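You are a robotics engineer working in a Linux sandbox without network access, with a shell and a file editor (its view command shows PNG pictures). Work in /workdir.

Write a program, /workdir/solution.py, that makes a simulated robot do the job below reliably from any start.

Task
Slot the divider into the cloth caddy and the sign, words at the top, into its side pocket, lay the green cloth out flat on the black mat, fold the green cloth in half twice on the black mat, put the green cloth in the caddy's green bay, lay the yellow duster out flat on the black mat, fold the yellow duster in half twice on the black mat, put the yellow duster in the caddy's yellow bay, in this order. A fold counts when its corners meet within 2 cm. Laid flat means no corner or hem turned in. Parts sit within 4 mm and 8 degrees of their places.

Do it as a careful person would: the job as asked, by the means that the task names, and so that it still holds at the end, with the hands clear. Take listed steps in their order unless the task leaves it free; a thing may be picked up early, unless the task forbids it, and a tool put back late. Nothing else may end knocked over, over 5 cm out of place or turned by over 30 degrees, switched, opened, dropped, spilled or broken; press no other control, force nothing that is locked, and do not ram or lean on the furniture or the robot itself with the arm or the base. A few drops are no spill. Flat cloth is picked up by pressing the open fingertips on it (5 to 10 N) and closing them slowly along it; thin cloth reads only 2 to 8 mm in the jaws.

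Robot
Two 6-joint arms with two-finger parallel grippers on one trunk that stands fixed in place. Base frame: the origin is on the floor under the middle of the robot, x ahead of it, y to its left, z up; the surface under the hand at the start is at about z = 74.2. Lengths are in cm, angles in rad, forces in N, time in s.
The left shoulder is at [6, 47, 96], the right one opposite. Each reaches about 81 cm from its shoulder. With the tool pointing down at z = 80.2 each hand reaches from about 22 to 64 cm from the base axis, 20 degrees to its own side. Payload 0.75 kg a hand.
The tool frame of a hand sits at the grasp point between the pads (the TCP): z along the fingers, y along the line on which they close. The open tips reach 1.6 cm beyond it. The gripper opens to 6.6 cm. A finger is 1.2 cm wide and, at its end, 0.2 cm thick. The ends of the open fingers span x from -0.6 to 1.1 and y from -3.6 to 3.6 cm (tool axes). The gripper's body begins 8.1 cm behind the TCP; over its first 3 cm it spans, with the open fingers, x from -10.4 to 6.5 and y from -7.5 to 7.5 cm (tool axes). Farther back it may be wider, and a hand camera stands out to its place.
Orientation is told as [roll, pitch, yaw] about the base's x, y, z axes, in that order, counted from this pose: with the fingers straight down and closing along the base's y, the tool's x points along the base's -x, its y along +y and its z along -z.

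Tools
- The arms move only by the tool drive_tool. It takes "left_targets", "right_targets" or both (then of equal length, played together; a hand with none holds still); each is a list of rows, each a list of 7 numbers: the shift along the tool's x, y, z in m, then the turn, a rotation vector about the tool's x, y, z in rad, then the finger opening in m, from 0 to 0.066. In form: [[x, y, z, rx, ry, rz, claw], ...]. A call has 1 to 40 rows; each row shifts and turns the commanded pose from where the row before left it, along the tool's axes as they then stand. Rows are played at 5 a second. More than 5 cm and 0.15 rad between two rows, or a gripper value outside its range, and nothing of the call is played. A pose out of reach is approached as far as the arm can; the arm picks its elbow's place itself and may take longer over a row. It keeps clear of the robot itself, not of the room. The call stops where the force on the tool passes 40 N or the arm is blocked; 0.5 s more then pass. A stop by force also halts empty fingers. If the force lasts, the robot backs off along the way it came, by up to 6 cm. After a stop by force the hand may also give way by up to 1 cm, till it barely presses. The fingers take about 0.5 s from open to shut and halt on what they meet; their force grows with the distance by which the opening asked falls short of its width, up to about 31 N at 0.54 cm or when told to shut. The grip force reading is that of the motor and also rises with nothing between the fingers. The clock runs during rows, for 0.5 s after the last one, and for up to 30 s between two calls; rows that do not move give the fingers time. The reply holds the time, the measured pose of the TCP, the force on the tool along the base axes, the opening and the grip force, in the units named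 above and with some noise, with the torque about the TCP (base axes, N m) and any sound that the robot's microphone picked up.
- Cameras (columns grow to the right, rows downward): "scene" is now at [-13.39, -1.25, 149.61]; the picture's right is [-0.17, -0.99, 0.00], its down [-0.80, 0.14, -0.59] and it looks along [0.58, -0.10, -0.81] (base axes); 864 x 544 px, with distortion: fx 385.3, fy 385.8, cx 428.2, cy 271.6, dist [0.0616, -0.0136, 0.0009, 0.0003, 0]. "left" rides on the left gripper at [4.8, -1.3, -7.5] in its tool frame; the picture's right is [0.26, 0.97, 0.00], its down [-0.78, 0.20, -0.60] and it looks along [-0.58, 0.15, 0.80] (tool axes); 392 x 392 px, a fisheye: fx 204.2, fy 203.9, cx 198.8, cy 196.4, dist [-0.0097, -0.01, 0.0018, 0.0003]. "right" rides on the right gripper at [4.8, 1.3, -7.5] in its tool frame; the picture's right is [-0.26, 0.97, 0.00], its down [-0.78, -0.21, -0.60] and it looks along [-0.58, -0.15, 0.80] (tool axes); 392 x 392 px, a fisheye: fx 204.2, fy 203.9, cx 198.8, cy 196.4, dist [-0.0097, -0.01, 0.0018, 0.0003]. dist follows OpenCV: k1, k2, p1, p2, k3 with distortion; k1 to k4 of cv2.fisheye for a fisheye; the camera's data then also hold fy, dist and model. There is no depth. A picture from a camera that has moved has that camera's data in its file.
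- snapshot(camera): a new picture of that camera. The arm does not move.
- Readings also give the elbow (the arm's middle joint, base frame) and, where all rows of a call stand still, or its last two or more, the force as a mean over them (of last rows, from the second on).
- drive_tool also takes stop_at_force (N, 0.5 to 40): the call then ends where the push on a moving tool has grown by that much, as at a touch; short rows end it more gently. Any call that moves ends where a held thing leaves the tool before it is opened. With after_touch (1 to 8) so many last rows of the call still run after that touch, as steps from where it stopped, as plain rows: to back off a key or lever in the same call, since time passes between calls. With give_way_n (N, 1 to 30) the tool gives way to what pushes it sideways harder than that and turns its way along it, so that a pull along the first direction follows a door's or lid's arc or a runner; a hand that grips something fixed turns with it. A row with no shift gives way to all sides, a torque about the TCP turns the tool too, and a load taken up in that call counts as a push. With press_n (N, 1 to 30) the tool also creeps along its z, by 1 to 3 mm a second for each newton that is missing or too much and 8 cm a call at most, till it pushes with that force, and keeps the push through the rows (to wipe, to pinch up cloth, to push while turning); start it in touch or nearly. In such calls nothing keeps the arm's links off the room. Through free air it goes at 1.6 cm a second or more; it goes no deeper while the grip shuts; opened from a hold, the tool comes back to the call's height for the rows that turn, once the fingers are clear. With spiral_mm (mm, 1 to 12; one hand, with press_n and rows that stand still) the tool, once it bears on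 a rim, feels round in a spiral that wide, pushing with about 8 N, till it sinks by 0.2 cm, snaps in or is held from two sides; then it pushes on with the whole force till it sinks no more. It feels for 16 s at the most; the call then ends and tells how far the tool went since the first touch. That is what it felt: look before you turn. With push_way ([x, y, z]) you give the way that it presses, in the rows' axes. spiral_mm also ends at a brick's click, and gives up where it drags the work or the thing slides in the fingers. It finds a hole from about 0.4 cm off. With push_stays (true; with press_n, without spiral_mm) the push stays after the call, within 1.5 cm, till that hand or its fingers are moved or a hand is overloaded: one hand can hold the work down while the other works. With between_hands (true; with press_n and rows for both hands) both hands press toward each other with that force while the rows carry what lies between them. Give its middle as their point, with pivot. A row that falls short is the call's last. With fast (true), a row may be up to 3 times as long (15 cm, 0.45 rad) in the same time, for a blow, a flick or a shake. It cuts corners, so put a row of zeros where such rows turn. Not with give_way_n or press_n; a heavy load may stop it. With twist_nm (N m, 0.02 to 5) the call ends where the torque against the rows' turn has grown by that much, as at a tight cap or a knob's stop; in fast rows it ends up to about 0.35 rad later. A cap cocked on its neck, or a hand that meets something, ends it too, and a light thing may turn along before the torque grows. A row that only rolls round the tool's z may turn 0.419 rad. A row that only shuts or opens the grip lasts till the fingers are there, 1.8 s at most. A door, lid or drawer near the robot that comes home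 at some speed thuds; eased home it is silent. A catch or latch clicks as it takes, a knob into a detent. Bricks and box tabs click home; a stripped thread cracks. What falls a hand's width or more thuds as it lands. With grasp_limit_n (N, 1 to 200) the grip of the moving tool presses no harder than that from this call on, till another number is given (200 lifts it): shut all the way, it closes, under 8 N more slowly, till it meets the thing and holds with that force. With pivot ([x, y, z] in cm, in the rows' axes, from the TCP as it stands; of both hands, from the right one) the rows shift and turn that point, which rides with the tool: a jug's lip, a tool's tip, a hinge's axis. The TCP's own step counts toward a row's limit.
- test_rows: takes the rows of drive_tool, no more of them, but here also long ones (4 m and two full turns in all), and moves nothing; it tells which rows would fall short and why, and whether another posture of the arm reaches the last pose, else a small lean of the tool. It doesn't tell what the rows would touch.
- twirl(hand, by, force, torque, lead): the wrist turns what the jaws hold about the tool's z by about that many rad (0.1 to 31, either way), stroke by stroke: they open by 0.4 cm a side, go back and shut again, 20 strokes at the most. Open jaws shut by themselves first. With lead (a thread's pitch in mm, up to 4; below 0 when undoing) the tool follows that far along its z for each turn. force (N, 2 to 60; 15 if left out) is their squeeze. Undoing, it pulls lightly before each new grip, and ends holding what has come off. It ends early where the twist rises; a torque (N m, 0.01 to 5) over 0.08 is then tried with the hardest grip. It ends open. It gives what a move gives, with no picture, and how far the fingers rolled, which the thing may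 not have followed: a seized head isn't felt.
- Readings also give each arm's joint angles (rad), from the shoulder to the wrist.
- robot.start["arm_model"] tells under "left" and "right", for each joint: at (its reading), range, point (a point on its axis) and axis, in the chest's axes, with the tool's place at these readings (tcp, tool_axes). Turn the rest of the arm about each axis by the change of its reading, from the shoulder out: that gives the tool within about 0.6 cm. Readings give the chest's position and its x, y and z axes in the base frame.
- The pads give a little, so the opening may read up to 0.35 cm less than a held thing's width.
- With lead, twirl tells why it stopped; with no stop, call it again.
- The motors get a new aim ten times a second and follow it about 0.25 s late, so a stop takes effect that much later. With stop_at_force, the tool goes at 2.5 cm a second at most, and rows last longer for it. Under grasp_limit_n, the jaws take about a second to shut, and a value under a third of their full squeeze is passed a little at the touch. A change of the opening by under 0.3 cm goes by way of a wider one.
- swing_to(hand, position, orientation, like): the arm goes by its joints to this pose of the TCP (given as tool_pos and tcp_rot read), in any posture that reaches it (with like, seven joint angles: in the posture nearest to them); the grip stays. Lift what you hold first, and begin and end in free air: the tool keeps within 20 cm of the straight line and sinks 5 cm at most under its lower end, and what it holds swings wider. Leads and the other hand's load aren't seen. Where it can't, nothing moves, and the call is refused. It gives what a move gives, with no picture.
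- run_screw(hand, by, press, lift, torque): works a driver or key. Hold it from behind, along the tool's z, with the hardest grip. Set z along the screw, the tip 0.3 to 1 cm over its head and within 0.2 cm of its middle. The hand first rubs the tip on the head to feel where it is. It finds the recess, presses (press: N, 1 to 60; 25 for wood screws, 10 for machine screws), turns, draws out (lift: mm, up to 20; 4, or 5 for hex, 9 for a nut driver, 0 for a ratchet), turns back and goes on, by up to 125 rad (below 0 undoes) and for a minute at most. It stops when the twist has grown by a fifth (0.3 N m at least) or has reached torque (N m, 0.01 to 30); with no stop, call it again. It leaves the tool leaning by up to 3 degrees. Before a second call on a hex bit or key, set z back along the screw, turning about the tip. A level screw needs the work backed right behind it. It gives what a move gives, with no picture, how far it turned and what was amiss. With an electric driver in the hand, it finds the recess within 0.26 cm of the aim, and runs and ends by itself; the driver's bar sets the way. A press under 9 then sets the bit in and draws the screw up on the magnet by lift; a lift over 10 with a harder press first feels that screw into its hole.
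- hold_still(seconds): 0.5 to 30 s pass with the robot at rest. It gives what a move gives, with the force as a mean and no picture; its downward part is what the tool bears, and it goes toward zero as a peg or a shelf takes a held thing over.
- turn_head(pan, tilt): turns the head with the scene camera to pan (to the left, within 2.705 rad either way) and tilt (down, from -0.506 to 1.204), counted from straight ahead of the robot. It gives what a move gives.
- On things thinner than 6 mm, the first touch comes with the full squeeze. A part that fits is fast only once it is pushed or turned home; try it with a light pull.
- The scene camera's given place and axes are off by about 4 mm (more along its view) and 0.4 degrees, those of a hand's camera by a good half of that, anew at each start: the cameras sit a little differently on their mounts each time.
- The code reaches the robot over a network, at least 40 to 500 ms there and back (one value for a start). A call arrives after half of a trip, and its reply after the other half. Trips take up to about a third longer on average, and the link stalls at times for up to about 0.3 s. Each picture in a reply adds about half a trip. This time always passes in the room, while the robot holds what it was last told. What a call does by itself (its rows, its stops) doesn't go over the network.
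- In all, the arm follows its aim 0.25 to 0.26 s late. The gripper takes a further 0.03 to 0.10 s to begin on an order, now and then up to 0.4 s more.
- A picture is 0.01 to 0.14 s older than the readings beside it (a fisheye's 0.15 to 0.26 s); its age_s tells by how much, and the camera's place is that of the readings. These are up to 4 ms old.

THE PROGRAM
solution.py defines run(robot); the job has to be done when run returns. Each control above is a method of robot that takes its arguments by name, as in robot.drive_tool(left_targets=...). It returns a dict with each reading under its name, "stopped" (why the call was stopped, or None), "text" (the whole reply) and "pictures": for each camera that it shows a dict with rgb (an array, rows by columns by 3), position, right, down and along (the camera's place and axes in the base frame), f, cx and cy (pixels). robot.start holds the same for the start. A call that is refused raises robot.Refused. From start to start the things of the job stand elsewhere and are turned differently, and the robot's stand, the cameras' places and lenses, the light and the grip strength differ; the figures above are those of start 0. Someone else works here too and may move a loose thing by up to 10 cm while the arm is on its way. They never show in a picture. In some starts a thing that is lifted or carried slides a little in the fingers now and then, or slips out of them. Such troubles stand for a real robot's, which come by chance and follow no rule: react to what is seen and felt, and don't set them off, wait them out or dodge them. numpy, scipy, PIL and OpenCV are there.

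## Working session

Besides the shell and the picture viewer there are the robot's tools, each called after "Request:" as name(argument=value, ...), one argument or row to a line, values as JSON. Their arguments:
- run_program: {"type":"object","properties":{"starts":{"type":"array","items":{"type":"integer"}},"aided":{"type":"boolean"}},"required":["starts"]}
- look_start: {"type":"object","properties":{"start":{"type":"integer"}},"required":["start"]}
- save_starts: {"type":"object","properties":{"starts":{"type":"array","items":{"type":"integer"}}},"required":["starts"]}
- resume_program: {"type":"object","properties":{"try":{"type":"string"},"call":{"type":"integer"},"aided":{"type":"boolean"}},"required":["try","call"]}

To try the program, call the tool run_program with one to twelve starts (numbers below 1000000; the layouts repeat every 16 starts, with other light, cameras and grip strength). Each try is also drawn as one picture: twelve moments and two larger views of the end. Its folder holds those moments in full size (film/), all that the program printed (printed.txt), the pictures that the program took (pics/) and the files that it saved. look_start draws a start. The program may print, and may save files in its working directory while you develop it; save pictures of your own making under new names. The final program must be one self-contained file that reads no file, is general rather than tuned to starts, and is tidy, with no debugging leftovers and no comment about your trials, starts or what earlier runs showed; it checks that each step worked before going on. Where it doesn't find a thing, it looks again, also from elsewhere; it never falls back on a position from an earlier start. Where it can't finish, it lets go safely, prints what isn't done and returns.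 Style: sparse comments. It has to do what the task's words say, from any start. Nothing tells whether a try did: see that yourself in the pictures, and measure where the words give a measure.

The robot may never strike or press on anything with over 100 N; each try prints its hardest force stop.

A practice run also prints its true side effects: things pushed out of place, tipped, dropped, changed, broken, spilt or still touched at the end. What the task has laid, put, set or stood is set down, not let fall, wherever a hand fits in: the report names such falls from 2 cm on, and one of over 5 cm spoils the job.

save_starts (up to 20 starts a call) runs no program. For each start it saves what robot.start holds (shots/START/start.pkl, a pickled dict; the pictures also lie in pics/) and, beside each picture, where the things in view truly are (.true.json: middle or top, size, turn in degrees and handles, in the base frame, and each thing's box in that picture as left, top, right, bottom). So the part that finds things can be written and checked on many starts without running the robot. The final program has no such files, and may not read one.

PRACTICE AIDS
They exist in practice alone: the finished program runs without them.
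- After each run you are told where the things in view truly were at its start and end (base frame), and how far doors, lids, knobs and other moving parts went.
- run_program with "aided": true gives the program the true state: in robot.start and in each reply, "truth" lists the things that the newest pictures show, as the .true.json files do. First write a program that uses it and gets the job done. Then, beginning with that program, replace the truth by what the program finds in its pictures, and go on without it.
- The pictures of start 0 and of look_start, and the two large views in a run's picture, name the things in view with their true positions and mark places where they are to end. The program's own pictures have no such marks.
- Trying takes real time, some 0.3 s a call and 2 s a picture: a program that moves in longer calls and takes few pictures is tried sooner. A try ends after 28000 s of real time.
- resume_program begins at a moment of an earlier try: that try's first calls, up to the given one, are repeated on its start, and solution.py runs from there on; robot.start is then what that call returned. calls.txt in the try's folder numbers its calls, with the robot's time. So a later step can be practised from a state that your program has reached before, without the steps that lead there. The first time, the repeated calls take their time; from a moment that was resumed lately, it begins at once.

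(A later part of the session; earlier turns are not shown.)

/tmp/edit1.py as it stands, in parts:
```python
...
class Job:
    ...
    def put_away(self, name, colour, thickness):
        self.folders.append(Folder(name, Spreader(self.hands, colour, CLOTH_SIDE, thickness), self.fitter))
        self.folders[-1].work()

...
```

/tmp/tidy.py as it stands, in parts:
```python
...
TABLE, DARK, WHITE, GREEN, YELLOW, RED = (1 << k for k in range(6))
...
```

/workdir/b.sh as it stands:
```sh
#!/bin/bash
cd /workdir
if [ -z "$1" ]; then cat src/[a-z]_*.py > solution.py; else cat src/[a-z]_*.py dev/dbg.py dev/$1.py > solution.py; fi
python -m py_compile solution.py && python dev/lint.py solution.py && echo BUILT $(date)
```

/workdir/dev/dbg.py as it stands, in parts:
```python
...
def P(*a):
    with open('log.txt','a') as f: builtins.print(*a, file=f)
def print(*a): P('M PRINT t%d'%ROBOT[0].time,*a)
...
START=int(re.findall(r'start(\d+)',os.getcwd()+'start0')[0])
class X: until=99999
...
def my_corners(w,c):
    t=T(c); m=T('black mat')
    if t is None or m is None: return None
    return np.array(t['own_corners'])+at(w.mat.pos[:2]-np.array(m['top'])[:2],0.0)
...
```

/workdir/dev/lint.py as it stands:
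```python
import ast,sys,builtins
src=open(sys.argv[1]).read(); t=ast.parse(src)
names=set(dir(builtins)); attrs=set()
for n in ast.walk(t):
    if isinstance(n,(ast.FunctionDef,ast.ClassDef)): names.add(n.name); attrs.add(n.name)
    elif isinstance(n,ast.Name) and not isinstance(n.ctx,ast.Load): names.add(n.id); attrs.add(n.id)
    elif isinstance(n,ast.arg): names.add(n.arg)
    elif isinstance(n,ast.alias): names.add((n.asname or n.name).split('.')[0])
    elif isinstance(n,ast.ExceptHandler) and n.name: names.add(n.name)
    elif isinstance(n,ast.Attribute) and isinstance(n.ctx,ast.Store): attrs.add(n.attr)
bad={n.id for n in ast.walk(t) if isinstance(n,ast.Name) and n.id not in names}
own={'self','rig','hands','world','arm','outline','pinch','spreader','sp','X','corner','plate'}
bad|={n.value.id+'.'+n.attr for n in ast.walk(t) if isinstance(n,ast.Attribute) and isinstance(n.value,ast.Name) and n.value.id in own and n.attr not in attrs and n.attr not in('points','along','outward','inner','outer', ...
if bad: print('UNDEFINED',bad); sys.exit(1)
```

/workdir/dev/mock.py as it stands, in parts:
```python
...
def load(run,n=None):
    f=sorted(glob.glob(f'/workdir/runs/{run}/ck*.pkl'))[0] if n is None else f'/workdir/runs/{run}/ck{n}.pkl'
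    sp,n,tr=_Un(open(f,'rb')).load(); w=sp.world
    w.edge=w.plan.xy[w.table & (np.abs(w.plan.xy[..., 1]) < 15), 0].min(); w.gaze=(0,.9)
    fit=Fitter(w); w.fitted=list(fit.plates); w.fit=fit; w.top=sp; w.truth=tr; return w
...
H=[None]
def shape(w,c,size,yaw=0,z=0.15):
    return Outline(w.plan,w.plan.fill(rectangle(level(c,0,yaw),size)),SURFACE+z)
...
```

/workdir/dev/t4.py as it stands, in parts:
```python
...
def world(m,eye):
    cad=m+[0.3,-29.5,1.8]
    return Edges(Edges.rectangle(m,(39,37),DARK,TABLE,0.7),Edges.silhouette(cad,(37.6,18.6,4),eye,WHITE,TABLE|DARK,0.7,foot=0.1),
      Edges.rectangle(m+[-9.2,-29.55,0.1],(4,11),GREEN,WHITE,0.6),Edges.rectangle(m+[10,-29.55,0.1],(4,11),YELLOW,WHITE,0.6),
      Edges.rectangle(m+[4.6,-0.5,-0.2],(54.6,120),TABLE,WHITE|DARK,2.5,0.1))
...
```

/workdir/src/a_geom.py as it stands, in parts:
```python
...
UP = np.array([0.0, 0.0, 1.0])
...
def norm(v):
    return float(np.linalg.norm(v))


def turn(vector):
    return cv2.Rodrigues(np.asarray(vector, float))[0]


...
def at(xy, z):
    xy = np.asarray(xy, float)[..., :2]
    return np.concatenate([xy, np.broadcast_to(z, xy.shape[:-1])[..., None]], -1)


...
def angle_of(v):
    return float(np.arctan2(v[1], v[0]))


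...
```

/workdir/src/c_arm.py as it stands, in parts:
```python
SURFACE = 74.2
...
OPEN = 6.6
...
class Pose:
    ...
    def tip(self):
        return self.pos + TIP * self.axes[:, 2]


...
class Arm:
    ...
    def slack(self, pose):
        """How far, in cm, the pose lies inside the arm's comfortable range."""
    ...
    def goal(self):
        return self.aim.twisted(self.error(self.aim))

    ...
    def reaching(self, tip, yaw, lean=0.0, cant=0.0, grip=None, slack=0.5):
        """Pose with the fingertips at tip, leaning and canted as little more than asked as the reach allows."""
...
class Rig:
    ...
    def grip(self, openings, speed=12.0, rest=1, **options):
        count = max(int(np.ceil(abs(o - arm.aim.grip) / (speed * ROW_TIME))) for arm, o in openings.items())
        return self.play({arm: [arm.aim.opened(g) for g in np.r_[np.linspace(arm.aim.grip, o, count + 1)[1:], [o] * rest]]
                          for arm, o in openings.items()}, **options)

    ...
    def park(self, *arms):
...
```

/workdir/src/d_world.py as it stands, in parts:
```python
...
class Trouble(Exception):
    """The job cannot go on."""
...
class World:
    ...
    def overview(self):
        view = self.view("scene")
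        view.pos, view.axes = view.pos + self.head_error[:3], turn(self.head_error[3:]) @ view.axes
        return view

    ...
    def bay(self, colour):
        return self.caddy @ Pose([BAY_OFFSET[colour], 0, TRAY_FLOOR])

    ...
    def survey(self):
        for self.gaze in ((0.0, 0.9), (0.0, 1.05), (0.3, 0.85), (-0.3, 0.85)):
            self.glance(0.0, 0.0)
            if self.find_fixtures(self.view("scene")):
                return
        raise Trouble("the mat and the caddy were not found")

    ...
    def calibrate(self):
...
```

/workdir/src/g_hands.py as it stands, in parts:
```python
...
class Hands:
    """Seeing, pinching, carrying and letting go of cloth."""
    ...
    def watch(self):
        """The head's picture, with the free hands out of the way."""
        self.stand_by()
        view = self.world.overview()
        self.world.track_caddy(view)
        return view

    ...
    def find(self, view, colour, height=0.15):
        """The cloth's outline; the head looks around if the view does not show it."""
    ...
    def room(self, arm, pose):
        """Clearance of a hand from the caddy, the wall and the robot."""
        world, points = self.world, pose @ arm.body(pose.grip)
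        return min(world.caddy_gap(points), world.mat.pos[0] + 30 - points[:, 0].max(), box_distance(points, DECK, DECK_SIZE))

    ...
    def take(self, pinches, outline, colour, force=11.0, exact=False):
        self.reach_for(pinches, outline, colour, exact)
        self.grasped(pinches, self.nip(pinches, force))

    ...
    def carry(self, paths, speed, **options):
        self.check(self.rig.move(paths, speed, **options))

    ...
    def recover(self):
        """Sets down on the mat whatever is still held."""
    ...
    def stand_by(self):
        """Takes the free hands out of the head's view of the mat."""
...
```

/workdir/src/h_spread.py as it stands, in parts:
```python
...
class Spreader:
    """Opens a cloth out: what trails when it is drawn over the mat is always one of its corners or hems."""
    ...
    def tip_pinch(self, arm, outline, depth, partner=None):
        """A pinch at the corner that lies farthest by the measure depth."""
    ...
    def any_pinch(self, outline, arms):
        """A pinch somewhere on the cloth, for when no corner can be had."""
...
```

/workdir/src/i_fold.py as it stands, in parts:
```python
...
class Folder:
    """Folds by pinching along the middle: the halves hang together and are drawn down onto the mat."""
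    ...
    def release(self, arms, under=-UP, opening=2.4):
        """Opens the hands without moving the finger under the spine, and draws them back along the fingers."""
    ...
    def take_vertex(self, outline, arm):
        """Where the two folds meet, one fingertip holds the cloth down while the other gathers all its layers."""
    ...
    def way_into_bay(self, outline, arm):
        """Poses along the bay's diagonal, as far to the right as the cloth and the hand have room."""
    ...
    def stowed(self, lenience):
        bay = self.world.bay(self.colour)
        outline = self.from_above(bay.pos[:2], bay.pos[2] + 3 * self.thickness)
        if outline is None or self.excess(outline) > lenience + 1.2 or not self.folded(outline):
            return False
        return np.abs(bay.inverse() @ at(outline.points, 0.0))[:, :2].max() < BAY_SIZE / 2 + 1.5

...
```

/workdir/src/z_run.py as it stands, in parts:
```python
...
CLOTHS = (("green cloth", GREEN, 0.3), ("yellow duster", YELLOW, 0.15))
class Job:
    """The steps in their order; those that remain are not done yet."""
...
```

```bash
cd /workdir && cat > dev/p_l.py <<'EOF'
VARS=[dict(),dict(lean=-0.12),dict(dyaw=0.35),dict(rot=0.17),dict(dz=3.0),dict(pre=1,lean=0.0,dyaw=0.15)]
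def way(f,outline,arm,lean=0.15,dyaw=0.0,rot=0.0,dz=0.0,pre=0):
    base,trailing=f.way_into_bay(outline,arm); end=base[-1].tip
    tips=[at(end[:2]+(turn(UP*rot)@at(p.tip[:2]-end[:2],0.0))[:2],p.tip[2]+dz*s) for p,s in zip(base,(1,1,0.9,0.4,0))]
    path=[arm.reaching(t,base[0].facing+rot+dyaw*s,lean if k<4 else 0.15,c,0.0) for k,(t,s,c) in enumerate(zip(tips,(0,0.5,1,1,0.6),(0.2,0.4,0.4,0.24,0.08)))]
    if f.hands.room(arm,path[-1])<0.5: path[-1]=base[-1]
    first=[arm.reaching(tips[0]+[-8,3,0],base[0].facing,lean,0.2,0.0)] if pre else []
    return first,path,trailing
def state(f,tag,arm):
    f.world.overview(); c=my_corners(f.world,f.colour); d=c.mean(0)[:2]-arm.goal.tip[:2]
    P('M',tag,ROBOT[0].n,'t%d'%ROBOT[0].time,'angle %.0f len %.1f XY %.1f'%(np.degrees(angle_of(d))-135,norm(d),max(norm((a-b)[:2]) for a in c for b in c)),'at',np.round(c.mean(0)-f.world.bay(f.colour).pos,1))
def stow(f,outline):
    hands,arm=f.hands,f.rig.right
    inward=f.take_vertex(outline,arm); home=arm.goal
    for n in range(6):
        k=(START+n*(1 if START%12<6 else 5))%6
        first,path,trailing=way(f,outline,arm,**VARS[k])
        lifted=arm.reaching(at(home.tip[:2]+3*inward,SURFACE+10+VARS[k].get('dz',0)),home.facing,0.1,0.0,0.0)
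        hands.carry({arm:[lifted,*first,path[0]]},10,rest=3)
        hands.carry({arm:path[1:]},8,rest=1)
        state(f,'PASS %d V%d'%(n,k),arm)
        if n==5 or ROBOT[0].time>690: break
        back=[arm.reaching(at(xy,SURFACE+z),home.facing,0.1,c,0.0) for xy,z,c in ((path[-1].tip[:2]+6*trailing[:2],12,0),(path[-1].tip[:2]+12*trailing[:2],24,0),(home.tip[:2]+14*inward,22,0),(home.tip[:2]+14*inward,17,0.2),(home.tip[:2]+8*inward,8,0.3),(home.tip[:2],2,0.1))]
        hands.carry({arm:back[:3]},16,rest=3); hands.carry({arm:back[3:]},12)
        state(f,'   back',arm)
    f.release([arm],under=-trailing)
    f.stowed(5); raise Trouble('done')
Folder.stow=stow
_neat=Folder.neat
def neat(f,o): f.lenience=1.4; return _neat(f,o)
Folder.neat=neat
@guarded
def run(robot):
    job=Job(robot); X.until=630; rig,hands=job.rig,job.hands
    rig.park(); job.world.survey(); job.world.calibrate()
    for _,step in job.steps[:2]: step()
    sp=Spreader(hands,GREEN,28.0,0.3); arm=rig.left
    for _ in range(3):
        try:
            o=hands.find(hands.watch(),GREEN); hands.take([sp.tip_pinch(arm,o,lambda xy:-xy[0]) or sp.any_pinch(o,[arm])],o,GREEN)
            fa=arm.goal.facing
            hands.carry({arm:[arm.reaching(at(arm.goal.tip[:2],SURFACE+14),fa),arm.reaching(np.array([33,50,SURFACE+25]),fa),arm.reaching(np.array([33,76,SURFACE+15]),fa)]},24,rest=2)
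            hands.held.clear(); rig.grip({arm:OPEN},12,rest=3); break
        except Mishap: hands.recover()
    try: job.put_away(*CLOTHS[1])
    except Trouble as t: P('M END',t,robot.time)
EOF
./b.sh p_l && cat > dev/t_l.py <<'EOF'
exec(open('/workdir/dev/mock.py').read())
src=open('dev/p_l.py').read().split('@guarded')[0]
class R: n=0; time=0
ROBOT=[R]; START=150; P=print
exec(src)
def state(*a): pass
w=load('025_start48'); h=H[0]=Hands(w); sp=Spreader(h,YELLOW,28.0,0.15); f=Folder('c',sp,w.fit); f.stowed=lambda l:0
o=shape(w,(38,w.mat.pos[1]-4),(14.5,14.2)); h.stand_by()
for v in VARS:
    a,p,_=way(f,o,w.rig.right,**v); print(v,[(round(h.room(w.rig.right,q),1),round(w.rig.right.slack(q),1)) for q in a+p])
try: f.stow(o)
except Trouble as t: print(t)
EOF
python dev/t_l.py
```

```text
BUILT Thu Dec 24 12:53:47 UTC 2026Traceback (most recent call last):
  File "/workdir/dev/t_l.py", line 2, in <module>
    src=open('dev/p_l.py').read().split('@guarded')[0]
        ~~~~^^^^^^^^^^^^^^
FileNotFoundError: [Errno 2] No such file or directory: 'dev/p_l.py'
```

```bash
cd /workdir && sed -i "s#open('dev/p_l.py')#open('/workdir/dev/p_l.py')#" dev/t_l.py && python dev/t_l.py
```

```text
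{} [(6.0, 6.1), (4.0, 5.6), (6.6, 4.0), (4.2, 3.1), (0.8, 2.6)]
{'lean': -0.12} [(6.0, 6.3), (4.1, 4.6), (7.0, 0.8), (4.5, 0.1), (0.8, 2.6)]
{'dyaw': 0.35} [(6.0, 6.1), (4.0, 5.7), (7.1, 2.5), (4.4, 1.8), (0.9, 2.2)]
{'rot': 0.17} [(6.4, 6.0), (3.8, 5.7), (6.1, 3.8), (3.9, 2.8), (0.8, 2.3)]
{'dz': 3.0} [(8.6, 6.1), (6.9, 5.7), (8.0, 4.4), (5.0, 3.3), (0.8, 2.6)]
{'pre': 1, 'lean': 0.0, 'dyaw': 0.15} [(7.8, 6.2), (6.0, 6.2), (4.0, 5.3), (7.1, 1.8), (4.5, 0.7), (0.8, 2.5)]
done
```

```bash
cd /workdir && cat >> dev/p_l.py <<'EOF'
_run=run
def run(robot):
    _run(robot); raise RuntimeError('stow experiment only, not the whole job')
EOF
./b.sh p_l
```

```text
BUILT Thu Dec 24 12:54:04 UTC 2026
```

Request:
run_program(
  starts=[150,151,152,153,154,155,156,157,158,159,160,161],
  aided=true,
)

```text
start 150: the program crashed; ended at 634 s after 345 calls; force stops 0; side effects: none; picture: runs/098_start150/film.png
truly, at the start (base frame, cm): red divider middle [54.7, -0.6, 76.7], turned -116.0 degrees; white sign middle [42.1, -18.2, 77.7], turned -108.0 degrees; green cloth middle [37.4, 25.9, 76.9], its own corners [[43.6, 32.6, 74.4], [35.0, 28.3, 74.3], [30.1, 21.3, 74.7], [41.3, 35.4, 78.7]], 20% lying open; black mat top [47.7, -6.5, 74.2], turned -90.0 degrees; caddy's green bay top [38.4, -36.0, 74.4], turned -90.0 degrees; yellow duster middle [56.7, 24.0, 75.5], its own corners [[58.2, 31.0, 74.1], [60.7, 19.9, 74.1], [59.5, 19.0, 77.2], [52.8, 35.1, 74.2]], 31% lying open; caddy's yellow bay top [57.6, -36.0, 74.4], turned -90.0 degrees; cloth caddy middle [48.0, -37.0, 76.0], turned -90.0 degrees
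truly, at the end (base frame, cm): red divider middle [48.1, -35.9, 76.9], turned -90.0 degrees; white sign middle [48.1, -46.3, 77.9], turned 180.0 degrees; green cloth middle [32.3, 68.5, 75.3], its own corners [[40.5, 56.2, 74.3], [32.7, 58.1, 74.3], [27.0, 81.3, 75.4], [31.1, 80.7, 74.3]], 37% lying open; black mat top [47.7, -6.5, 74.2], turned -90.0 degrees; caddy's green bay top [38.4, -36.0, 74.4], turned -90.0 degrees; yellow duster middle [52.5, -5.3, 74.5], its own corners [[44.1, 6.4, 74.4], [46.5, 9.2, 74.3], [45.3, -18.2, 74.3], [49.8, -20.1, 75.6]], 50% lying open; caddy's yellow bay top [57.6, -36.0, 74.4], turned -90.0 degrees; cloth caddy middle [48.0, -37.0, 76.0], turned -90.0 degrees
Traceback (most recent call last):
  File "solution.py", line 2415, in run
    _run(robot); raise RuntimeError('stow experiment only, not the whole job')
                 ^^^^^^^^^^^^^^^^^^^^^^^^^^^^^^^^^^^^^^^^^^^^^^^^^^^^^^^^^^^^^
RuntimeError: stow experiment only, not the whole job

start 151: the program crashed; ended at 667 s after 332 calls; force stops 0; side effects: none; picture: runs/098_start151/film.png
truly, at the start (base frame, cm): red divider middle [51.0, -12.0, 76.7], turned -112.0 degrees; white sign middle [42.6, -7.8, 77.7], turned -126.0 degrees; green cloth middle [38.4, 17.8, 77.0], its own corners [[44.5, 24.8, 74.5], [35.7, 19.9, 74.3], [31.2, 13.0, 74.5], [42.3, 27.3, 79.6]], 20% lying open; caddy's green bay top [38.4, -36.0, 74.4], turned -90.0 degrees; yellow duster middle [56.7, 24.0, 75.5], its own corners [[58.2, 31.0, 74.1], [60.7, 19.9, 74.1], [59.5, 19.0, 77.2], [52.8, 35.1, 74.2]], 31% lying open; caddy's yellow bay top [57.6, -36.0, 74.4], turned -90.0 degrees
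truly, at the end (base frame, cm): red divider middle [48.1, -35.9, 76.9], turned -90.0 degrees; white sign middle [48.1, -46.3, 77.9], turned 180.0 degrees; green cloth middle [34.8, 68.4, 75.1], its own corners [[35.5, 51.7, 74.3], [43.6, 60.6, 75.5], [28.4, 72.5, 75.1], [27.4, 67.2, 74.3]], 43% lying open; black mat top [47.7, -6.5, 74.2], turned -90.0 degrees; caddy's green bay top [38.4, -36.0, 74.4], turned -90.0 degrees; yellow duster middle [40.6, -2.5, 75.3], its own corners [[31.0, 3.5, 76.2], [44.8, 0.1, 74.3], [32.9, 0.8, 74.3], [36.0, -16.3, 74.3]], 39% lying open; cloth caddy middle [48.0, -37.0, 76.0], turned -90.0 degrees
Traceback (most recent call last):
  File "solution.py", line 2415, in run
    _run(robot); raise RuntimeError('stow experiment only, not the whole job')
                 ^^^^^^^^^^^^^^^^^^^^^^^^^^^^^^^^^^^^^^^^^^^^^^^^^^^^^^^^^^^^^
RuntimeError: stow experiment only, not the whole job

start 152: the program crashed; ended at 574 s after 272 calls; force stops 0; side effects: none; picture: runs/098_start152/film.png
truly, at the start (base frame, cm): red divider middle [52.8, -5.1, 76.7], turned -94.0 degrees; white sign middle [48.5, 0.2, 77.7], turned -69.0 degrees; green cloth middle [34.3, 30.0, 76.9], its own corners [[40.6, 36.7, 74.5], [31.8, 32.2, 74.3], [26.2, 25.2, 74.9], [38.2, 39.3, 77.9]], 20% lying open; black mat top [47.7, -1.5, 74.2], turned -90.0 degrees; caddy's green bay top [38.4, -31.0, 74.4], turned -90.0 degrees; yellow duster middle [63.1, 30.5, 75.7], its own corners [[66.1, 37.8, 74.1], [66.4, 25.7, 74.1], [62.4, 30.7, 77.0], [60.3, 42.1, 74.3]], 31% lying open; caddy's yellow bay top [57.6, -31.0, 74.4], turned -90.0 degrees; cloth caddy middle [48.0, -32.0, 76.0], turned -90.0 degrees
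truly, at the end (base frame, cm): red divider middle [48.1, -30.9, 76.9], turned -90.0 degrees; white sign middle [48.1, -41.3, 77.9], turned 180.0 degrees; green cloth middle [33.7, 63.2, 75.1], its own corners [[41.0, 49.9, 74.3], [27.3, 56.9, 74.3], [34.9, 82.5, 76.2], [40.0, 63.4, 74.5]], 40% lying open; black mat top [47.7, -1.5, 74.2], turned -90.0 degrees; caddy's green bay top [38.4, -31.0, 74.4], turned -90.0 degrees; yellow duster middle [57.1, -29.3, 75.2], its own corners [[50.9, -25.2, 76.5], [53.5, -22.5, 78.2], [52.3, -22.7, 78.3], [52.2, -24.4, 76.2]], 25% lying open; caddy's yellow bay top [57.6, -31.0, 74.4], turned -90.0 degrees; cloth caddy middle [48.0, -32.0, 76.0], turned -90.0 degrees
Traceback (most recent call last):
  File "solution.py", line 2415, in run
    _run(robot); raise RuntimeError('stow experiment only, not the whole job')
                 ^^^^^^^^^^^^^^^^^^^^^^^^^^^^^^^^^^^^^^^^^^^^^^^^^^^^^^^^^^^^^
RuntimeError: stow experiment only, not the whole job

start 153: the program crashed; ended at 648 s after 329 calls; force stops 0; side effects: none; picture: runs/098_start153/film.png
truly, at the start (base frame, cm): red divider middle [57.9, -12.5, 76.7], turned -65.0 degrees; white sign middle [49.6, -6.8, 77.7], turned -86.0 degrees; green cloth middle [34.9, 25.7, 76.9], its own corners [[38.7, 34.0, 74.7], [31.5, 27.7, 74.3], [29.7, 17.9, 74.3], [35.9, 35.7, 77.7]], 19% lying open; black mat top [47.7, -6.5, 74.2], turned -90.0 degrees; caddy's green bay top [38.4, -36.0, 74.4], turned -90.0 degrees; yellow duster middle [56.7, 24.0, 75.5], its own corners [[58.2, 31.0, 74.1], [60.7, 19.9, 74.1], [59.5, 19.0, 77.2], [52.8, 35.1, 74.2]], 31% lying open; caddy's yellow bay top [57.6, -36.0, 74.4], turned -90.0 degrees
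truly, at the end (base frame, cm): red divider middle [48.1, -36.1, 76.9], turned -90.0 degrees; white sign middle [48.1, -46.3, 77.9], turned 180.0 degrees; green cloth middle [35.0, 66.9, 75.0], its own corners [[30.6, 48.6, 74.3], [47.1, 63.4, 74.3], [32.9, 73.1, 76.6], [29.3, 63.8, 74.3]], 46% lying open; black mat top [47.7, -6.5, 74.2], turned -90.0 degrees; caddy's green bay top [38.4, -36.0, 74.4], turned -90.0 degrees; yellow duster middle [40.7, -5.1, 74.5], its own corners [[53.3, 7.6, 75.8], [29.7, 9.0, 74.3], [30.6, -16.5, 75.1], [52.0, -17.5, 76.5]], 91% lying open; cloth caddy middle [48.0, -37.0, 76.0], turned -90.0 degrees
Traceback (most recent call last):
  File "solution.py", line 2415, in run
    _run(robot); raise RuntimeError('stow experiment only, not the whole job')
                 ^^^^^^^^^^^^^^^^^^^^^^^^^^^^^^^^^^^^^^^^^^^^^^^^^^^^^^^^^^^^^
RuntimeError: stow experiment only, not the whole job

start 154: the program crashed; ended at 562 s after 237 calls; force stops 0; side effects: none; picture: runs/098_start154/film.png
truly, at the start (base frame, cm): red divider middle [53.1, -14.4, 76.7], turned -117.0 degrees; white sign middle [37.4, -13.2, 77.7], turned -107.0 degrees; green cloth middle [35.9, 27.9, 77.1], its own corners [[40.4, 35.6, 74.7], [33.0, 29.7, 74.3], [29.6, 21.7, 74.5], [40.9, 36.5, 77.8]], 19% lying open; black mat top [47.7, -6.5, 74.2], turned -90.0 degrees; caddy's green bay top [38.4, -36.0, 74.4], turned -90.0 degrees; yellow duster middle [56.7, 24.0, 75.5], its own corners [[58.2, 31.0, 74.1], [60.7, 19.9, 74.1], [59.5, 19.0, 77.2], [52.8, 35.1, 74.2]], 31% lying open; caddy's yellow bay top [57.6, -36.0, 74.4], turned -90.0 degrees; cloth caddy middle [48.0, -37.0, 76.0], turned -90.0 degrees
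truly, at the end (base frame, cm): red divider middle [48.1, -36.0, 76.9], turned -90.0 degrees; white sign middle [48.0, -46.3, 77.9], turned -180.0 degrees; green cloth middle [35.2, 65.8, 75.4], its own corners [[38.2, 49.8, 74.3], [37.0, 58.8, 74.8], [26.3, 78.1, 75.3], [41.4, 65.2, 74.5]], 38% lying open; black mat top [47.7, -6.5, 74.2], turned -90.0 degrees; caddy's green bay top [38.4, -36.0, 74.4], turned -90.0 degrees; yellow duster middle [56.7, -34.5, 75.2], its own corners [[48.8, -31.1, 76.5], [50.2, -30.4, 74.8], [56.4, -28.3, 78.2], [51.9, -27.8, 76.8]], 28% lying open; caddy's yellow bay top [57.6, -36.0, 74.4], turned -90.0 degrees; cloth caddy middle [48.0, -37.0, 76.0], turned -90.0 degrees
Traceback (most recent call last):
  File "solution.py", line 2415, in run
    _run(robot); raise RuntimeError('stow experiment only, not the whole job')
                 ^^^^^^^^^^^^^^^^^^^^^^^^^^^^^^^^^^^^^^^^^^^^^^^^^^^^^^^^^^^^^
RuntimeError: stow experiment only, not the whole job

start 155: the program crashed; ended at 624 s after 257 calls; force stops 0; side effects: none; picture: runs/098_start155/film.png
truly, at the start (base frame, cm): red divider middle [44.3, -0.6, 76.7], turned -91.0 degrees; white sign middle [54.5, -16.9, 77.7], turned -75.0 degrees; green cloth middle [37.8, 28.5, 77.0], its own corners [[42.5, 36.0, 74.4], [34.8, 30.4, 74.3], [31.6, 21.8, 74.3], [40.3, 38.1, 77.6]], 18% lying open; caddy's green bay top [38.4, -36.0, 74.4], turned -90.0 degrees; yellow duster middle [56.7, 24.0, 75.5], its own corners [[58.2, 31.0, 74.1], [60.7, 20.0, 74.1], [59.5, 19.0, 77.2], [52.7, 35.1, 74.2]], 31% lying open; caddy's yellow bay top [57.6, -36.0, 74.4], turned -90.0 degrees; cloth caddy middle [48.0, -37.0, 76.0], turned -90.0 degrees
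truly, at the end (base frame, cm): red divider middle [48.1, -35.9, 76.9], turned -90.0 degrees; white sign middle [48.1, -46.3, 77.9], turned -180.0 degrees; green cloth middle [35.8, 64.8, 75.1], its own corners [[35.3, 46.3, 74.3], [34.7, 59.9, 74.3], [33.8, 82.8, 77.6], [38.4, 66.2, 74.2]], 41% lying open; black mat top [47.7, -6.5, 74.2], turned -90.0 degrees; caddy's green bay top [38.4, -36.0, 74.4], turned -90.0 degrees; yellow duster middle [59.4, -36.9, 75.1], its own corners [[54.7, -30.2, 76.2], [53.8, -30.3, 76.0], [54.3, -29.4, 74.8], [54.6, -29.3, 74.7]], 23% lying open; caddy's yellow bay top [57.6, -36.0, 74.4], turned -90.0 degrees; cloth caddy middle [48.0, -37.0, 76.0], turned -90.0 degrees
Traceback (most recent call last):
  File "solution.py", line 2415, in run
    _run(robot); raise RuntimeError('stow experiment only, not the whole job')
                 ^^^^^^^^^^^^^^^^^^^^^^^^^^^^^^^^^^^^^^^^^^^^^^^^^^^^^^^^^^^^^
RuntimeError: stow experiment only, not the whole job

start 156: the program crashed; ended at 607 s after 287 calls; force stops 0; side effects: none; picture: runs/098_start156/film.png
truly, at the start (base frame, cm): red divider middle [54.9, -1.1, 76.7], turned -95.0 degrees; white sign middle [53.3, -18.8, 77.7], turned -119.0 degrees; green cloth middle [38.3, 17.8, 76.9], its own corners [[44.6, 23.9, 74.6], [36.1, 20.5, 74.3], [30.8, 12.3, 74.5], [44.4, 26.4, 77.9]], 19% lying open; black mat top [47.7, -6.5, 74.2], turned -90.0 degrees; caddy's green bay top [38.4, -36.0, 74.4], turned -90.0 degrees; yellow duster middle [56.7, 24.0, 75.5], its own corners [[58.2, 31.0, 74.1], [60.7, 19.9, 74.1], [59.5, 19.0, 77.2], [52.8, 35.1, 74.2]], 31% lying open; caddy's yellow bay top [57.6, -36.0, 74.4], turned -90.0 degrees; cloth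 caddy middle [48.0, -37.0, 76.0], turned -90.0 degrees
truly, at the end (base frame, cm): red divider middle [48.1, -36.1, 76.9], turned -90.0 degrees; white sign middle [48.1, -46.4, 77.9], turned -180.0 degrees; green cloth middle [35.3, 65.9, 75.2], its own corners [[38.2, 48.2, 74.3], [33.9, 61.3, 74.3], [35.8, 81.3, 80.1], [34.4, 64.8, 74.3]], 37% lying open; black mat top [47.7, -6.5, 74.2], turned -90.0 degrees; caddy's green bay top [38.4, -36.0, 74.4], turned -90.0 degrees; yellow duster middle [58.1, -33.8, 74.9], its own corners [[52.8, -27.1, 76.2], [53.4, -28.2, 76.5], [53.9, -27.1, 77.0], [54.2, -27.1, 76.3]], 26% lying open; caddy's yellow bay top [57.6, -36.0, 74.4], turned -90.0 degrees; cloth caddy middle [48.0, -37.0, 76.0], turned -90.0 degrees
Traceback (most recent call last):
  File "solution.py", line 2415, in run
    _run(robot); raise RuntimeError('stow experiment only, not the whole job')
                 ^^^^^^^^^^^^^^^^^^^^^^^^^^^^^^^^^^^^^^^^^^^^^^^^^^^^^^^^^^^^^
RuntimeError: stow experiment only, not the whole job

start 157: the program crashed; ended at 645 s after 283 calls; force stops 0; side effects: wipes yellow is still touched; picture: runs/098_start157/film.png
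truly, at the start (base frame, cm): red divider middle [47.3, 8.9, 76.7], turned -74.0 degrees; white sign middle [39.6, -7.8, 77.7], turned -89.0 degrees; green cloth middle [35.8, 35.8, 76.9], its own corners [[39.2, 44.3, 74.5], [32.0, 37.4, 74.3], [30.4, 28.5, 74.3], [37.3, 45.7, 78.0]], 19% lying open; black mat top [47.7, 3.5, 74.2], turned -90.0 degrees; caddy's green bay top [38.4, -26.0, 74.4], turned -90.0 degrees; yellow duster middle [62.2, 33.0, 75.6], its own corners [[64.2, 41.1, 74.1], [66.0, 28.5, 74.1], [61.8, 31.9, 77.7], [58.2, 44.5, 74.1]], 33% lying open; caddy's yellow bay top [57.6, -26.0, 74.4], turned -90.0 degrees; cloth caddy middle [48.0, -27.0, 76.0], turned -90.0 degrees
truly, at the end (base frame, cm): red divider middle [48.1, -25.9, 76.9], turned -90.0 degrees; white sign middle [48.1, -36.3, 77.9], turned 180.0 degrees; green cloth middle [34.9, 64.7, 75.3], its own corners [[35.2, 49.1, 74.3], [47.2, 62.6, 74.3], [40.7, 80.6, 74.3], [37.4, 67.1, 74.3]], 49% lying open; black mat top [47.7, 3.5, 74.2], turned -90.0 degrees; caddy's green bay top [38.4, -26.0, 74.4], turned -90.0 degrees; yellow duster middle [49.2, 4.1, 75.1], its own corners [[51.5, -14.5, 75.3], [37.7, 5.0, 74.3], [51.5, 22.7, 75.1], [40.9, 7.0, 75.6]], 35% lying open; caddy's yellow bay top [57.6, -26.0, 74.4], turned -90.0 degrees; cloth caddy middle [48.0, -27.0, 76.0], turned -90.0 degrees
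Traceback (most recent call last):
  File "solution.py", line 2415, in run
    _run(robot); raise RuntimeError('stow experiment only, not the whole job')
                 ^^^^^^^^^^^^^^^^^^^^^^^^^^^^^^^^^^^^^^^^^^^^^^^^^^^^^^^^^^^^^
RuntimeError: stow experiment only, not the whole job

start 158: the program crashed; ended at 631 s after 320 calls; force stops 0; side effects: none; picture: runs/098_start158/film.png
truly, at the start (base frame, cm): red divider middle [54.3, -2.1, 76.7], turned -76.0 degrees; white sign middle [47.5, -6.7, 77.7], turned -93.0 degrees; green cloth middle [37.2, 26.4, 76.9], its own corners [[41.3, 34.3, 74.6], [34.1, 28.4, 74.3], [31.5, 18.8, 74.3], [39.6, 36.3, 78.5]], 18% lying open; black mat top [47.7, -6.5, 74.2], turned -90.0 degrees; caddy's green bay top [38.4, -36.0, 74.4], turned -90.0 degrees; yellow duster middle [56.7, 24.0, 75.5], its own corners [[58.2, 31.0, 74.1], [60.7, 19.9, 74.1], [59.5, 19.0, 77.2], [52.8, 35.1, 74.2]], 31% lying open; caddy's yellow bay top [57.6, -36.0, 74.4], turned -90.0 degrees
truly, at the end (base frame, cm): red divider middle [48.0, -36.1, 76.9], turned -90.0 degrees; white sign middle [48.0, -46.3, 77.9], turned 180.0 degrees; green cloth middle [34.5, 63.2, 75.1], its own corners [[39.2, 47.6, 74.3], [28.7, 56.7, 75.6], [35.3, 82.8, 75.0], [42.2, 64.6, 74.6]], 42% lying open; black mat top [47.7, -6.5, 74.2], turned -90.0 degrees; caddy's green bay top [38.4, -36.0, 74.4], turned -90.0 degrees; yellow duster middle [36.8, -4.6, 74.5], its own corners [[30.5, -18.7, 75.0], [31.0, 7.9, 75.7], [30.5, 9.1, 75.1], [30.3, -17.8, 74.3]], 49% lying open; caddy's yellow bay top [57.6, -36.0, 74.4], turned -90.0 degrees; cloth caddy middle [48.0, -37.0, 76.0], turned -90.0 degrees
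Traceback (most recent call last):
  File "solution.py", line 2415, in run
    _run(robot); raise RuntimeError('stow experiment only, not the whole job')
                 ^^^^^^^^^^^^^^^^^^^^^^^^^^^^^^^^^^^^^^^^^^^^^^^^^^^^^^^^^^^^^
RuntimeError: stow experiment only, not the whole job

start 159: the program crashed; ended at 465 s after 241 calls; force stops 0; side effects: none; picture: runs/098_start159/film.png
truly, at the start (base frame, cm): red divider middle [48.2, 9.0, 76.7], turned -80.0 degrees; white sign middle [39.5, -6.8, 77.7], turned -110.0 degrees; green cloth middle [35.2, 38.9, 77.0], its own corners [[40.9, 45.8, 74.4], [32.3, 41.6, 74.3], [28.6, 33.0, 74.3], [39.4, 47.8, 77.1]], 18% lying open; black mat top [47.7, 3.5, 74.2], turned -90.0 degrees; caddy's green bay top [38.4, -26.0, 74.4], turned -90.0 degrees; yellow duster middle [61.2, 33.9, 75.7], its own corners [[62.8, 41.0, 74.1], [65.8, 29.6, 74.1], [62.3, 34.1, 78.4], [55.6, 44.5, 74.1]], 29% lying open; caddy's yellow bay top [57.6, -26.0, 74.4], turned -90.0 degrees; cloth caddy middle [48.0, -27.0, 76.0], turned -90.0 degrees
truly, at the end (base frame, cm): red divider middle [48.1, -26.0, 76.9], turned -90.0 degrees; white sign middle [48.1, -36.3, 77.9], turned 180.0 degrees; green cloth middle [35.5, 66.8, 75.2], its own corners [[39.6, 52.8, 74.3], [35.0, 57.1, 76.9], [32.1, 82.6, 76.0], [43.6, 67.8, 74.5]], 37% lying open; black mat top [47.7, 3.5, 74.2], turned -90.0 degrees; caddy's green bay top [38.4, -26.0, 74.4], turned -90.0 degrees; yellow duster middle [58.2, -26.0, 74.9], its own corners [[53.0, -19.2, 75.7], [51.8, -21.2, 76.3], [51.7, -19.2, 74.8], [54.0, -18.7, 75.5]], 27% lying open; caddy's yellow bay top [57.6, -26.0, 74.4], turned -90.0 degrees; cloth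 caddy middle [48.0, -27.0, 76.0], turned -90.0 degrees
Traceback (most recent call last):
  File "solution.py", line 2415, in run
    _run(robot); raise RuntimeError('stow experiment only, not the whole job')
                 ^^^^^^^^^^^^^^^^^^^^^^^^^^^^^^^^^^^^^^^^^^^^^^^^^^^^^^^^^^^^^
RuntimeError: stow experiment only, not the whole job

start 160: the program crashed; ended at 646 s after 330 calls; force stops 0; side effects: wipes yellow is still touched; picture: runs/098_start160/film.png
truly, at the start (base frame, cm): red divider middle [49.1, -4.4, 76.7], turned -99.0 degrees; white sign middle [39.9, -11.1, 77.7], turned -113.0 degrees; green cloth middle [36.3, 24.5, 76.8], its own corners [[39.5, 33.0, 74.5], [32.6, 26.1, 74.3], [31.8, 15.7, 74.4], [36.8, 34.6, 78.0]], 19% lying open; black mat top [47.7, -6.5, 74.2], turned -90.0 degrees; caddy's green bay top [38.4, -36.0, 74.4], turned -90.0 degrees; yellow duster middle [56.7, 24.0, 75.5], its own corners [[58.2, 31.0, 74.1], [60.7, 19.9, 74.1], [59.5, 19.0, 77.2], [52.8, 35.1, 74.2]], 31% lying open; caddy's yellow bay top [57.6, -36.0, 74.4], turned -90.0 degrees
truly, at the end (base frame, cm): red divider middle [48.1, -35.9, 76.9], turned -90.0 degrees; white sign middle [48.1, -46.3, 77.9], turned -180.0 degrees; green cloth middle [34.2, 63.4, 74.9], its own corners [[32.9, 45.1, 74.3], [46.9, 63.2, 74.3], [37.9, 78.2, 74.3], [43.6, 63.6, 74.3]], 51% lying open; black mat top [47.7, -6.5, 74.2], turned -90.0 degrees; caddy's green bay top [38.4, -36.0, 74.4], turned -90.0 degrees; yellow duster middle [52.4, -3.8, 75.1], its own corners [[57.6, 3.2, 75.7], [43.6, -1.9, 74.3], [55.1, -21.6, 76.1], [40.1, -6.6, 74.9]], 45% lying open; caddy's yellow bay top [57.6, -36.0, 74.4], turned -90.0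 degrees; cloth caddy middle [48.0, -37.0, 76.0], turned -90.0 degrees
Traceback (most recent call last):
  File "solution.py", line 2415, in run
    _run(robot); raise RuntimeError('stow experiment only, not the whole job')
                 ^^^^^^^^^^^^^^^^^^^^^^^^^^^^^^^^^^^^^^^^^^^^^^^^^^^^^^^^^^^^^
RuntimeError: stow experiment only, not the whole job

start 161: the program crashed; ended at 502 s after 257 calls; force stops 0; side effects: none; picture: runs/098_start161/film.png
truly, at the start (base frame, cm): red divider middle [52.1, -8.3, 76.7], turned -116.0 degrees; white sign middle [42.7, -10.6, 77.7], turned -76.0 degrees; green cloth middle [37.0, 18.4, 77.0], its own corners [[42.8, 25.4, 74.6], [33.9, 20.5, 74.3], [29.9, 11.3, 74.8], [40.1, 28.1, 79.7]], 20% lying open; black mat top [47.7, -6.5, 74.2], turned -90.0 degrees; caddy's green bay top [38.4, -36.0, 74.4], turned -90.0 degrees; yellow duster middle [56.7, 24.0, 75.5], its own corners [[58.2, 31.0, 74.1], [60.7, 20.0, 74.1], [59.5, 19.0, 77.2], [52.7, 35.1, 74.2]], 31% lying open; caddy's yellow bay top [57.6, -36.0, 74.4], turned -90.0 degrees; cloth caddy middle [48.0, -37.0, 76.0], turned -90.0 degrees
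truly, at the end (base frame, cm): red divider middle [48.1, -35.9, 76.9], turned -90.0 degrees; white sign middle [48.1, -46.3, 77.9], turned 180.0 degrees; green cloth middle [34.1, 63.7, 75.0], its own corners [[34.1, 43.9, 74.3], [38.3, 62.7, 74.3], [35.5, 82.3, 76.2], [47.0, 68.2, 74.6]], 58% lying open; black mat top [47.7, -6.5, 74.2], turned -90.0 degrees; caddy's green bay top [38.5, -36.0, 74.4], turned -90.0 degrees; yellow duster middle [59.0, -35.0, 75.1], its own corners [[50.9, -30.7, 76.2], [55.4, -29.2, 75.0], [59.3, -28.2, 77.2], [55.1, -27.1, 76.6]], 30% lying open; caddy's yellow bay top [57.7, -36.0, 74.4], turned -90.0 degrees; cloth caddy middle [48.1, -37.0, 76.0], turned -90.0 degrees
Traceback (most recent call last):
  File "solution.py", line 2415, in run
    _run(robot); raise RuntimeError('stow experiment only, not the whole job')
                 ^^^^^^^^^^^^^^^^^^^^^^^^^^^^^^^^^^^^^^^^^^^^^^^^^^^^^^^^^^^^^
RuntimeError: stow experiment only, not the whole job
```

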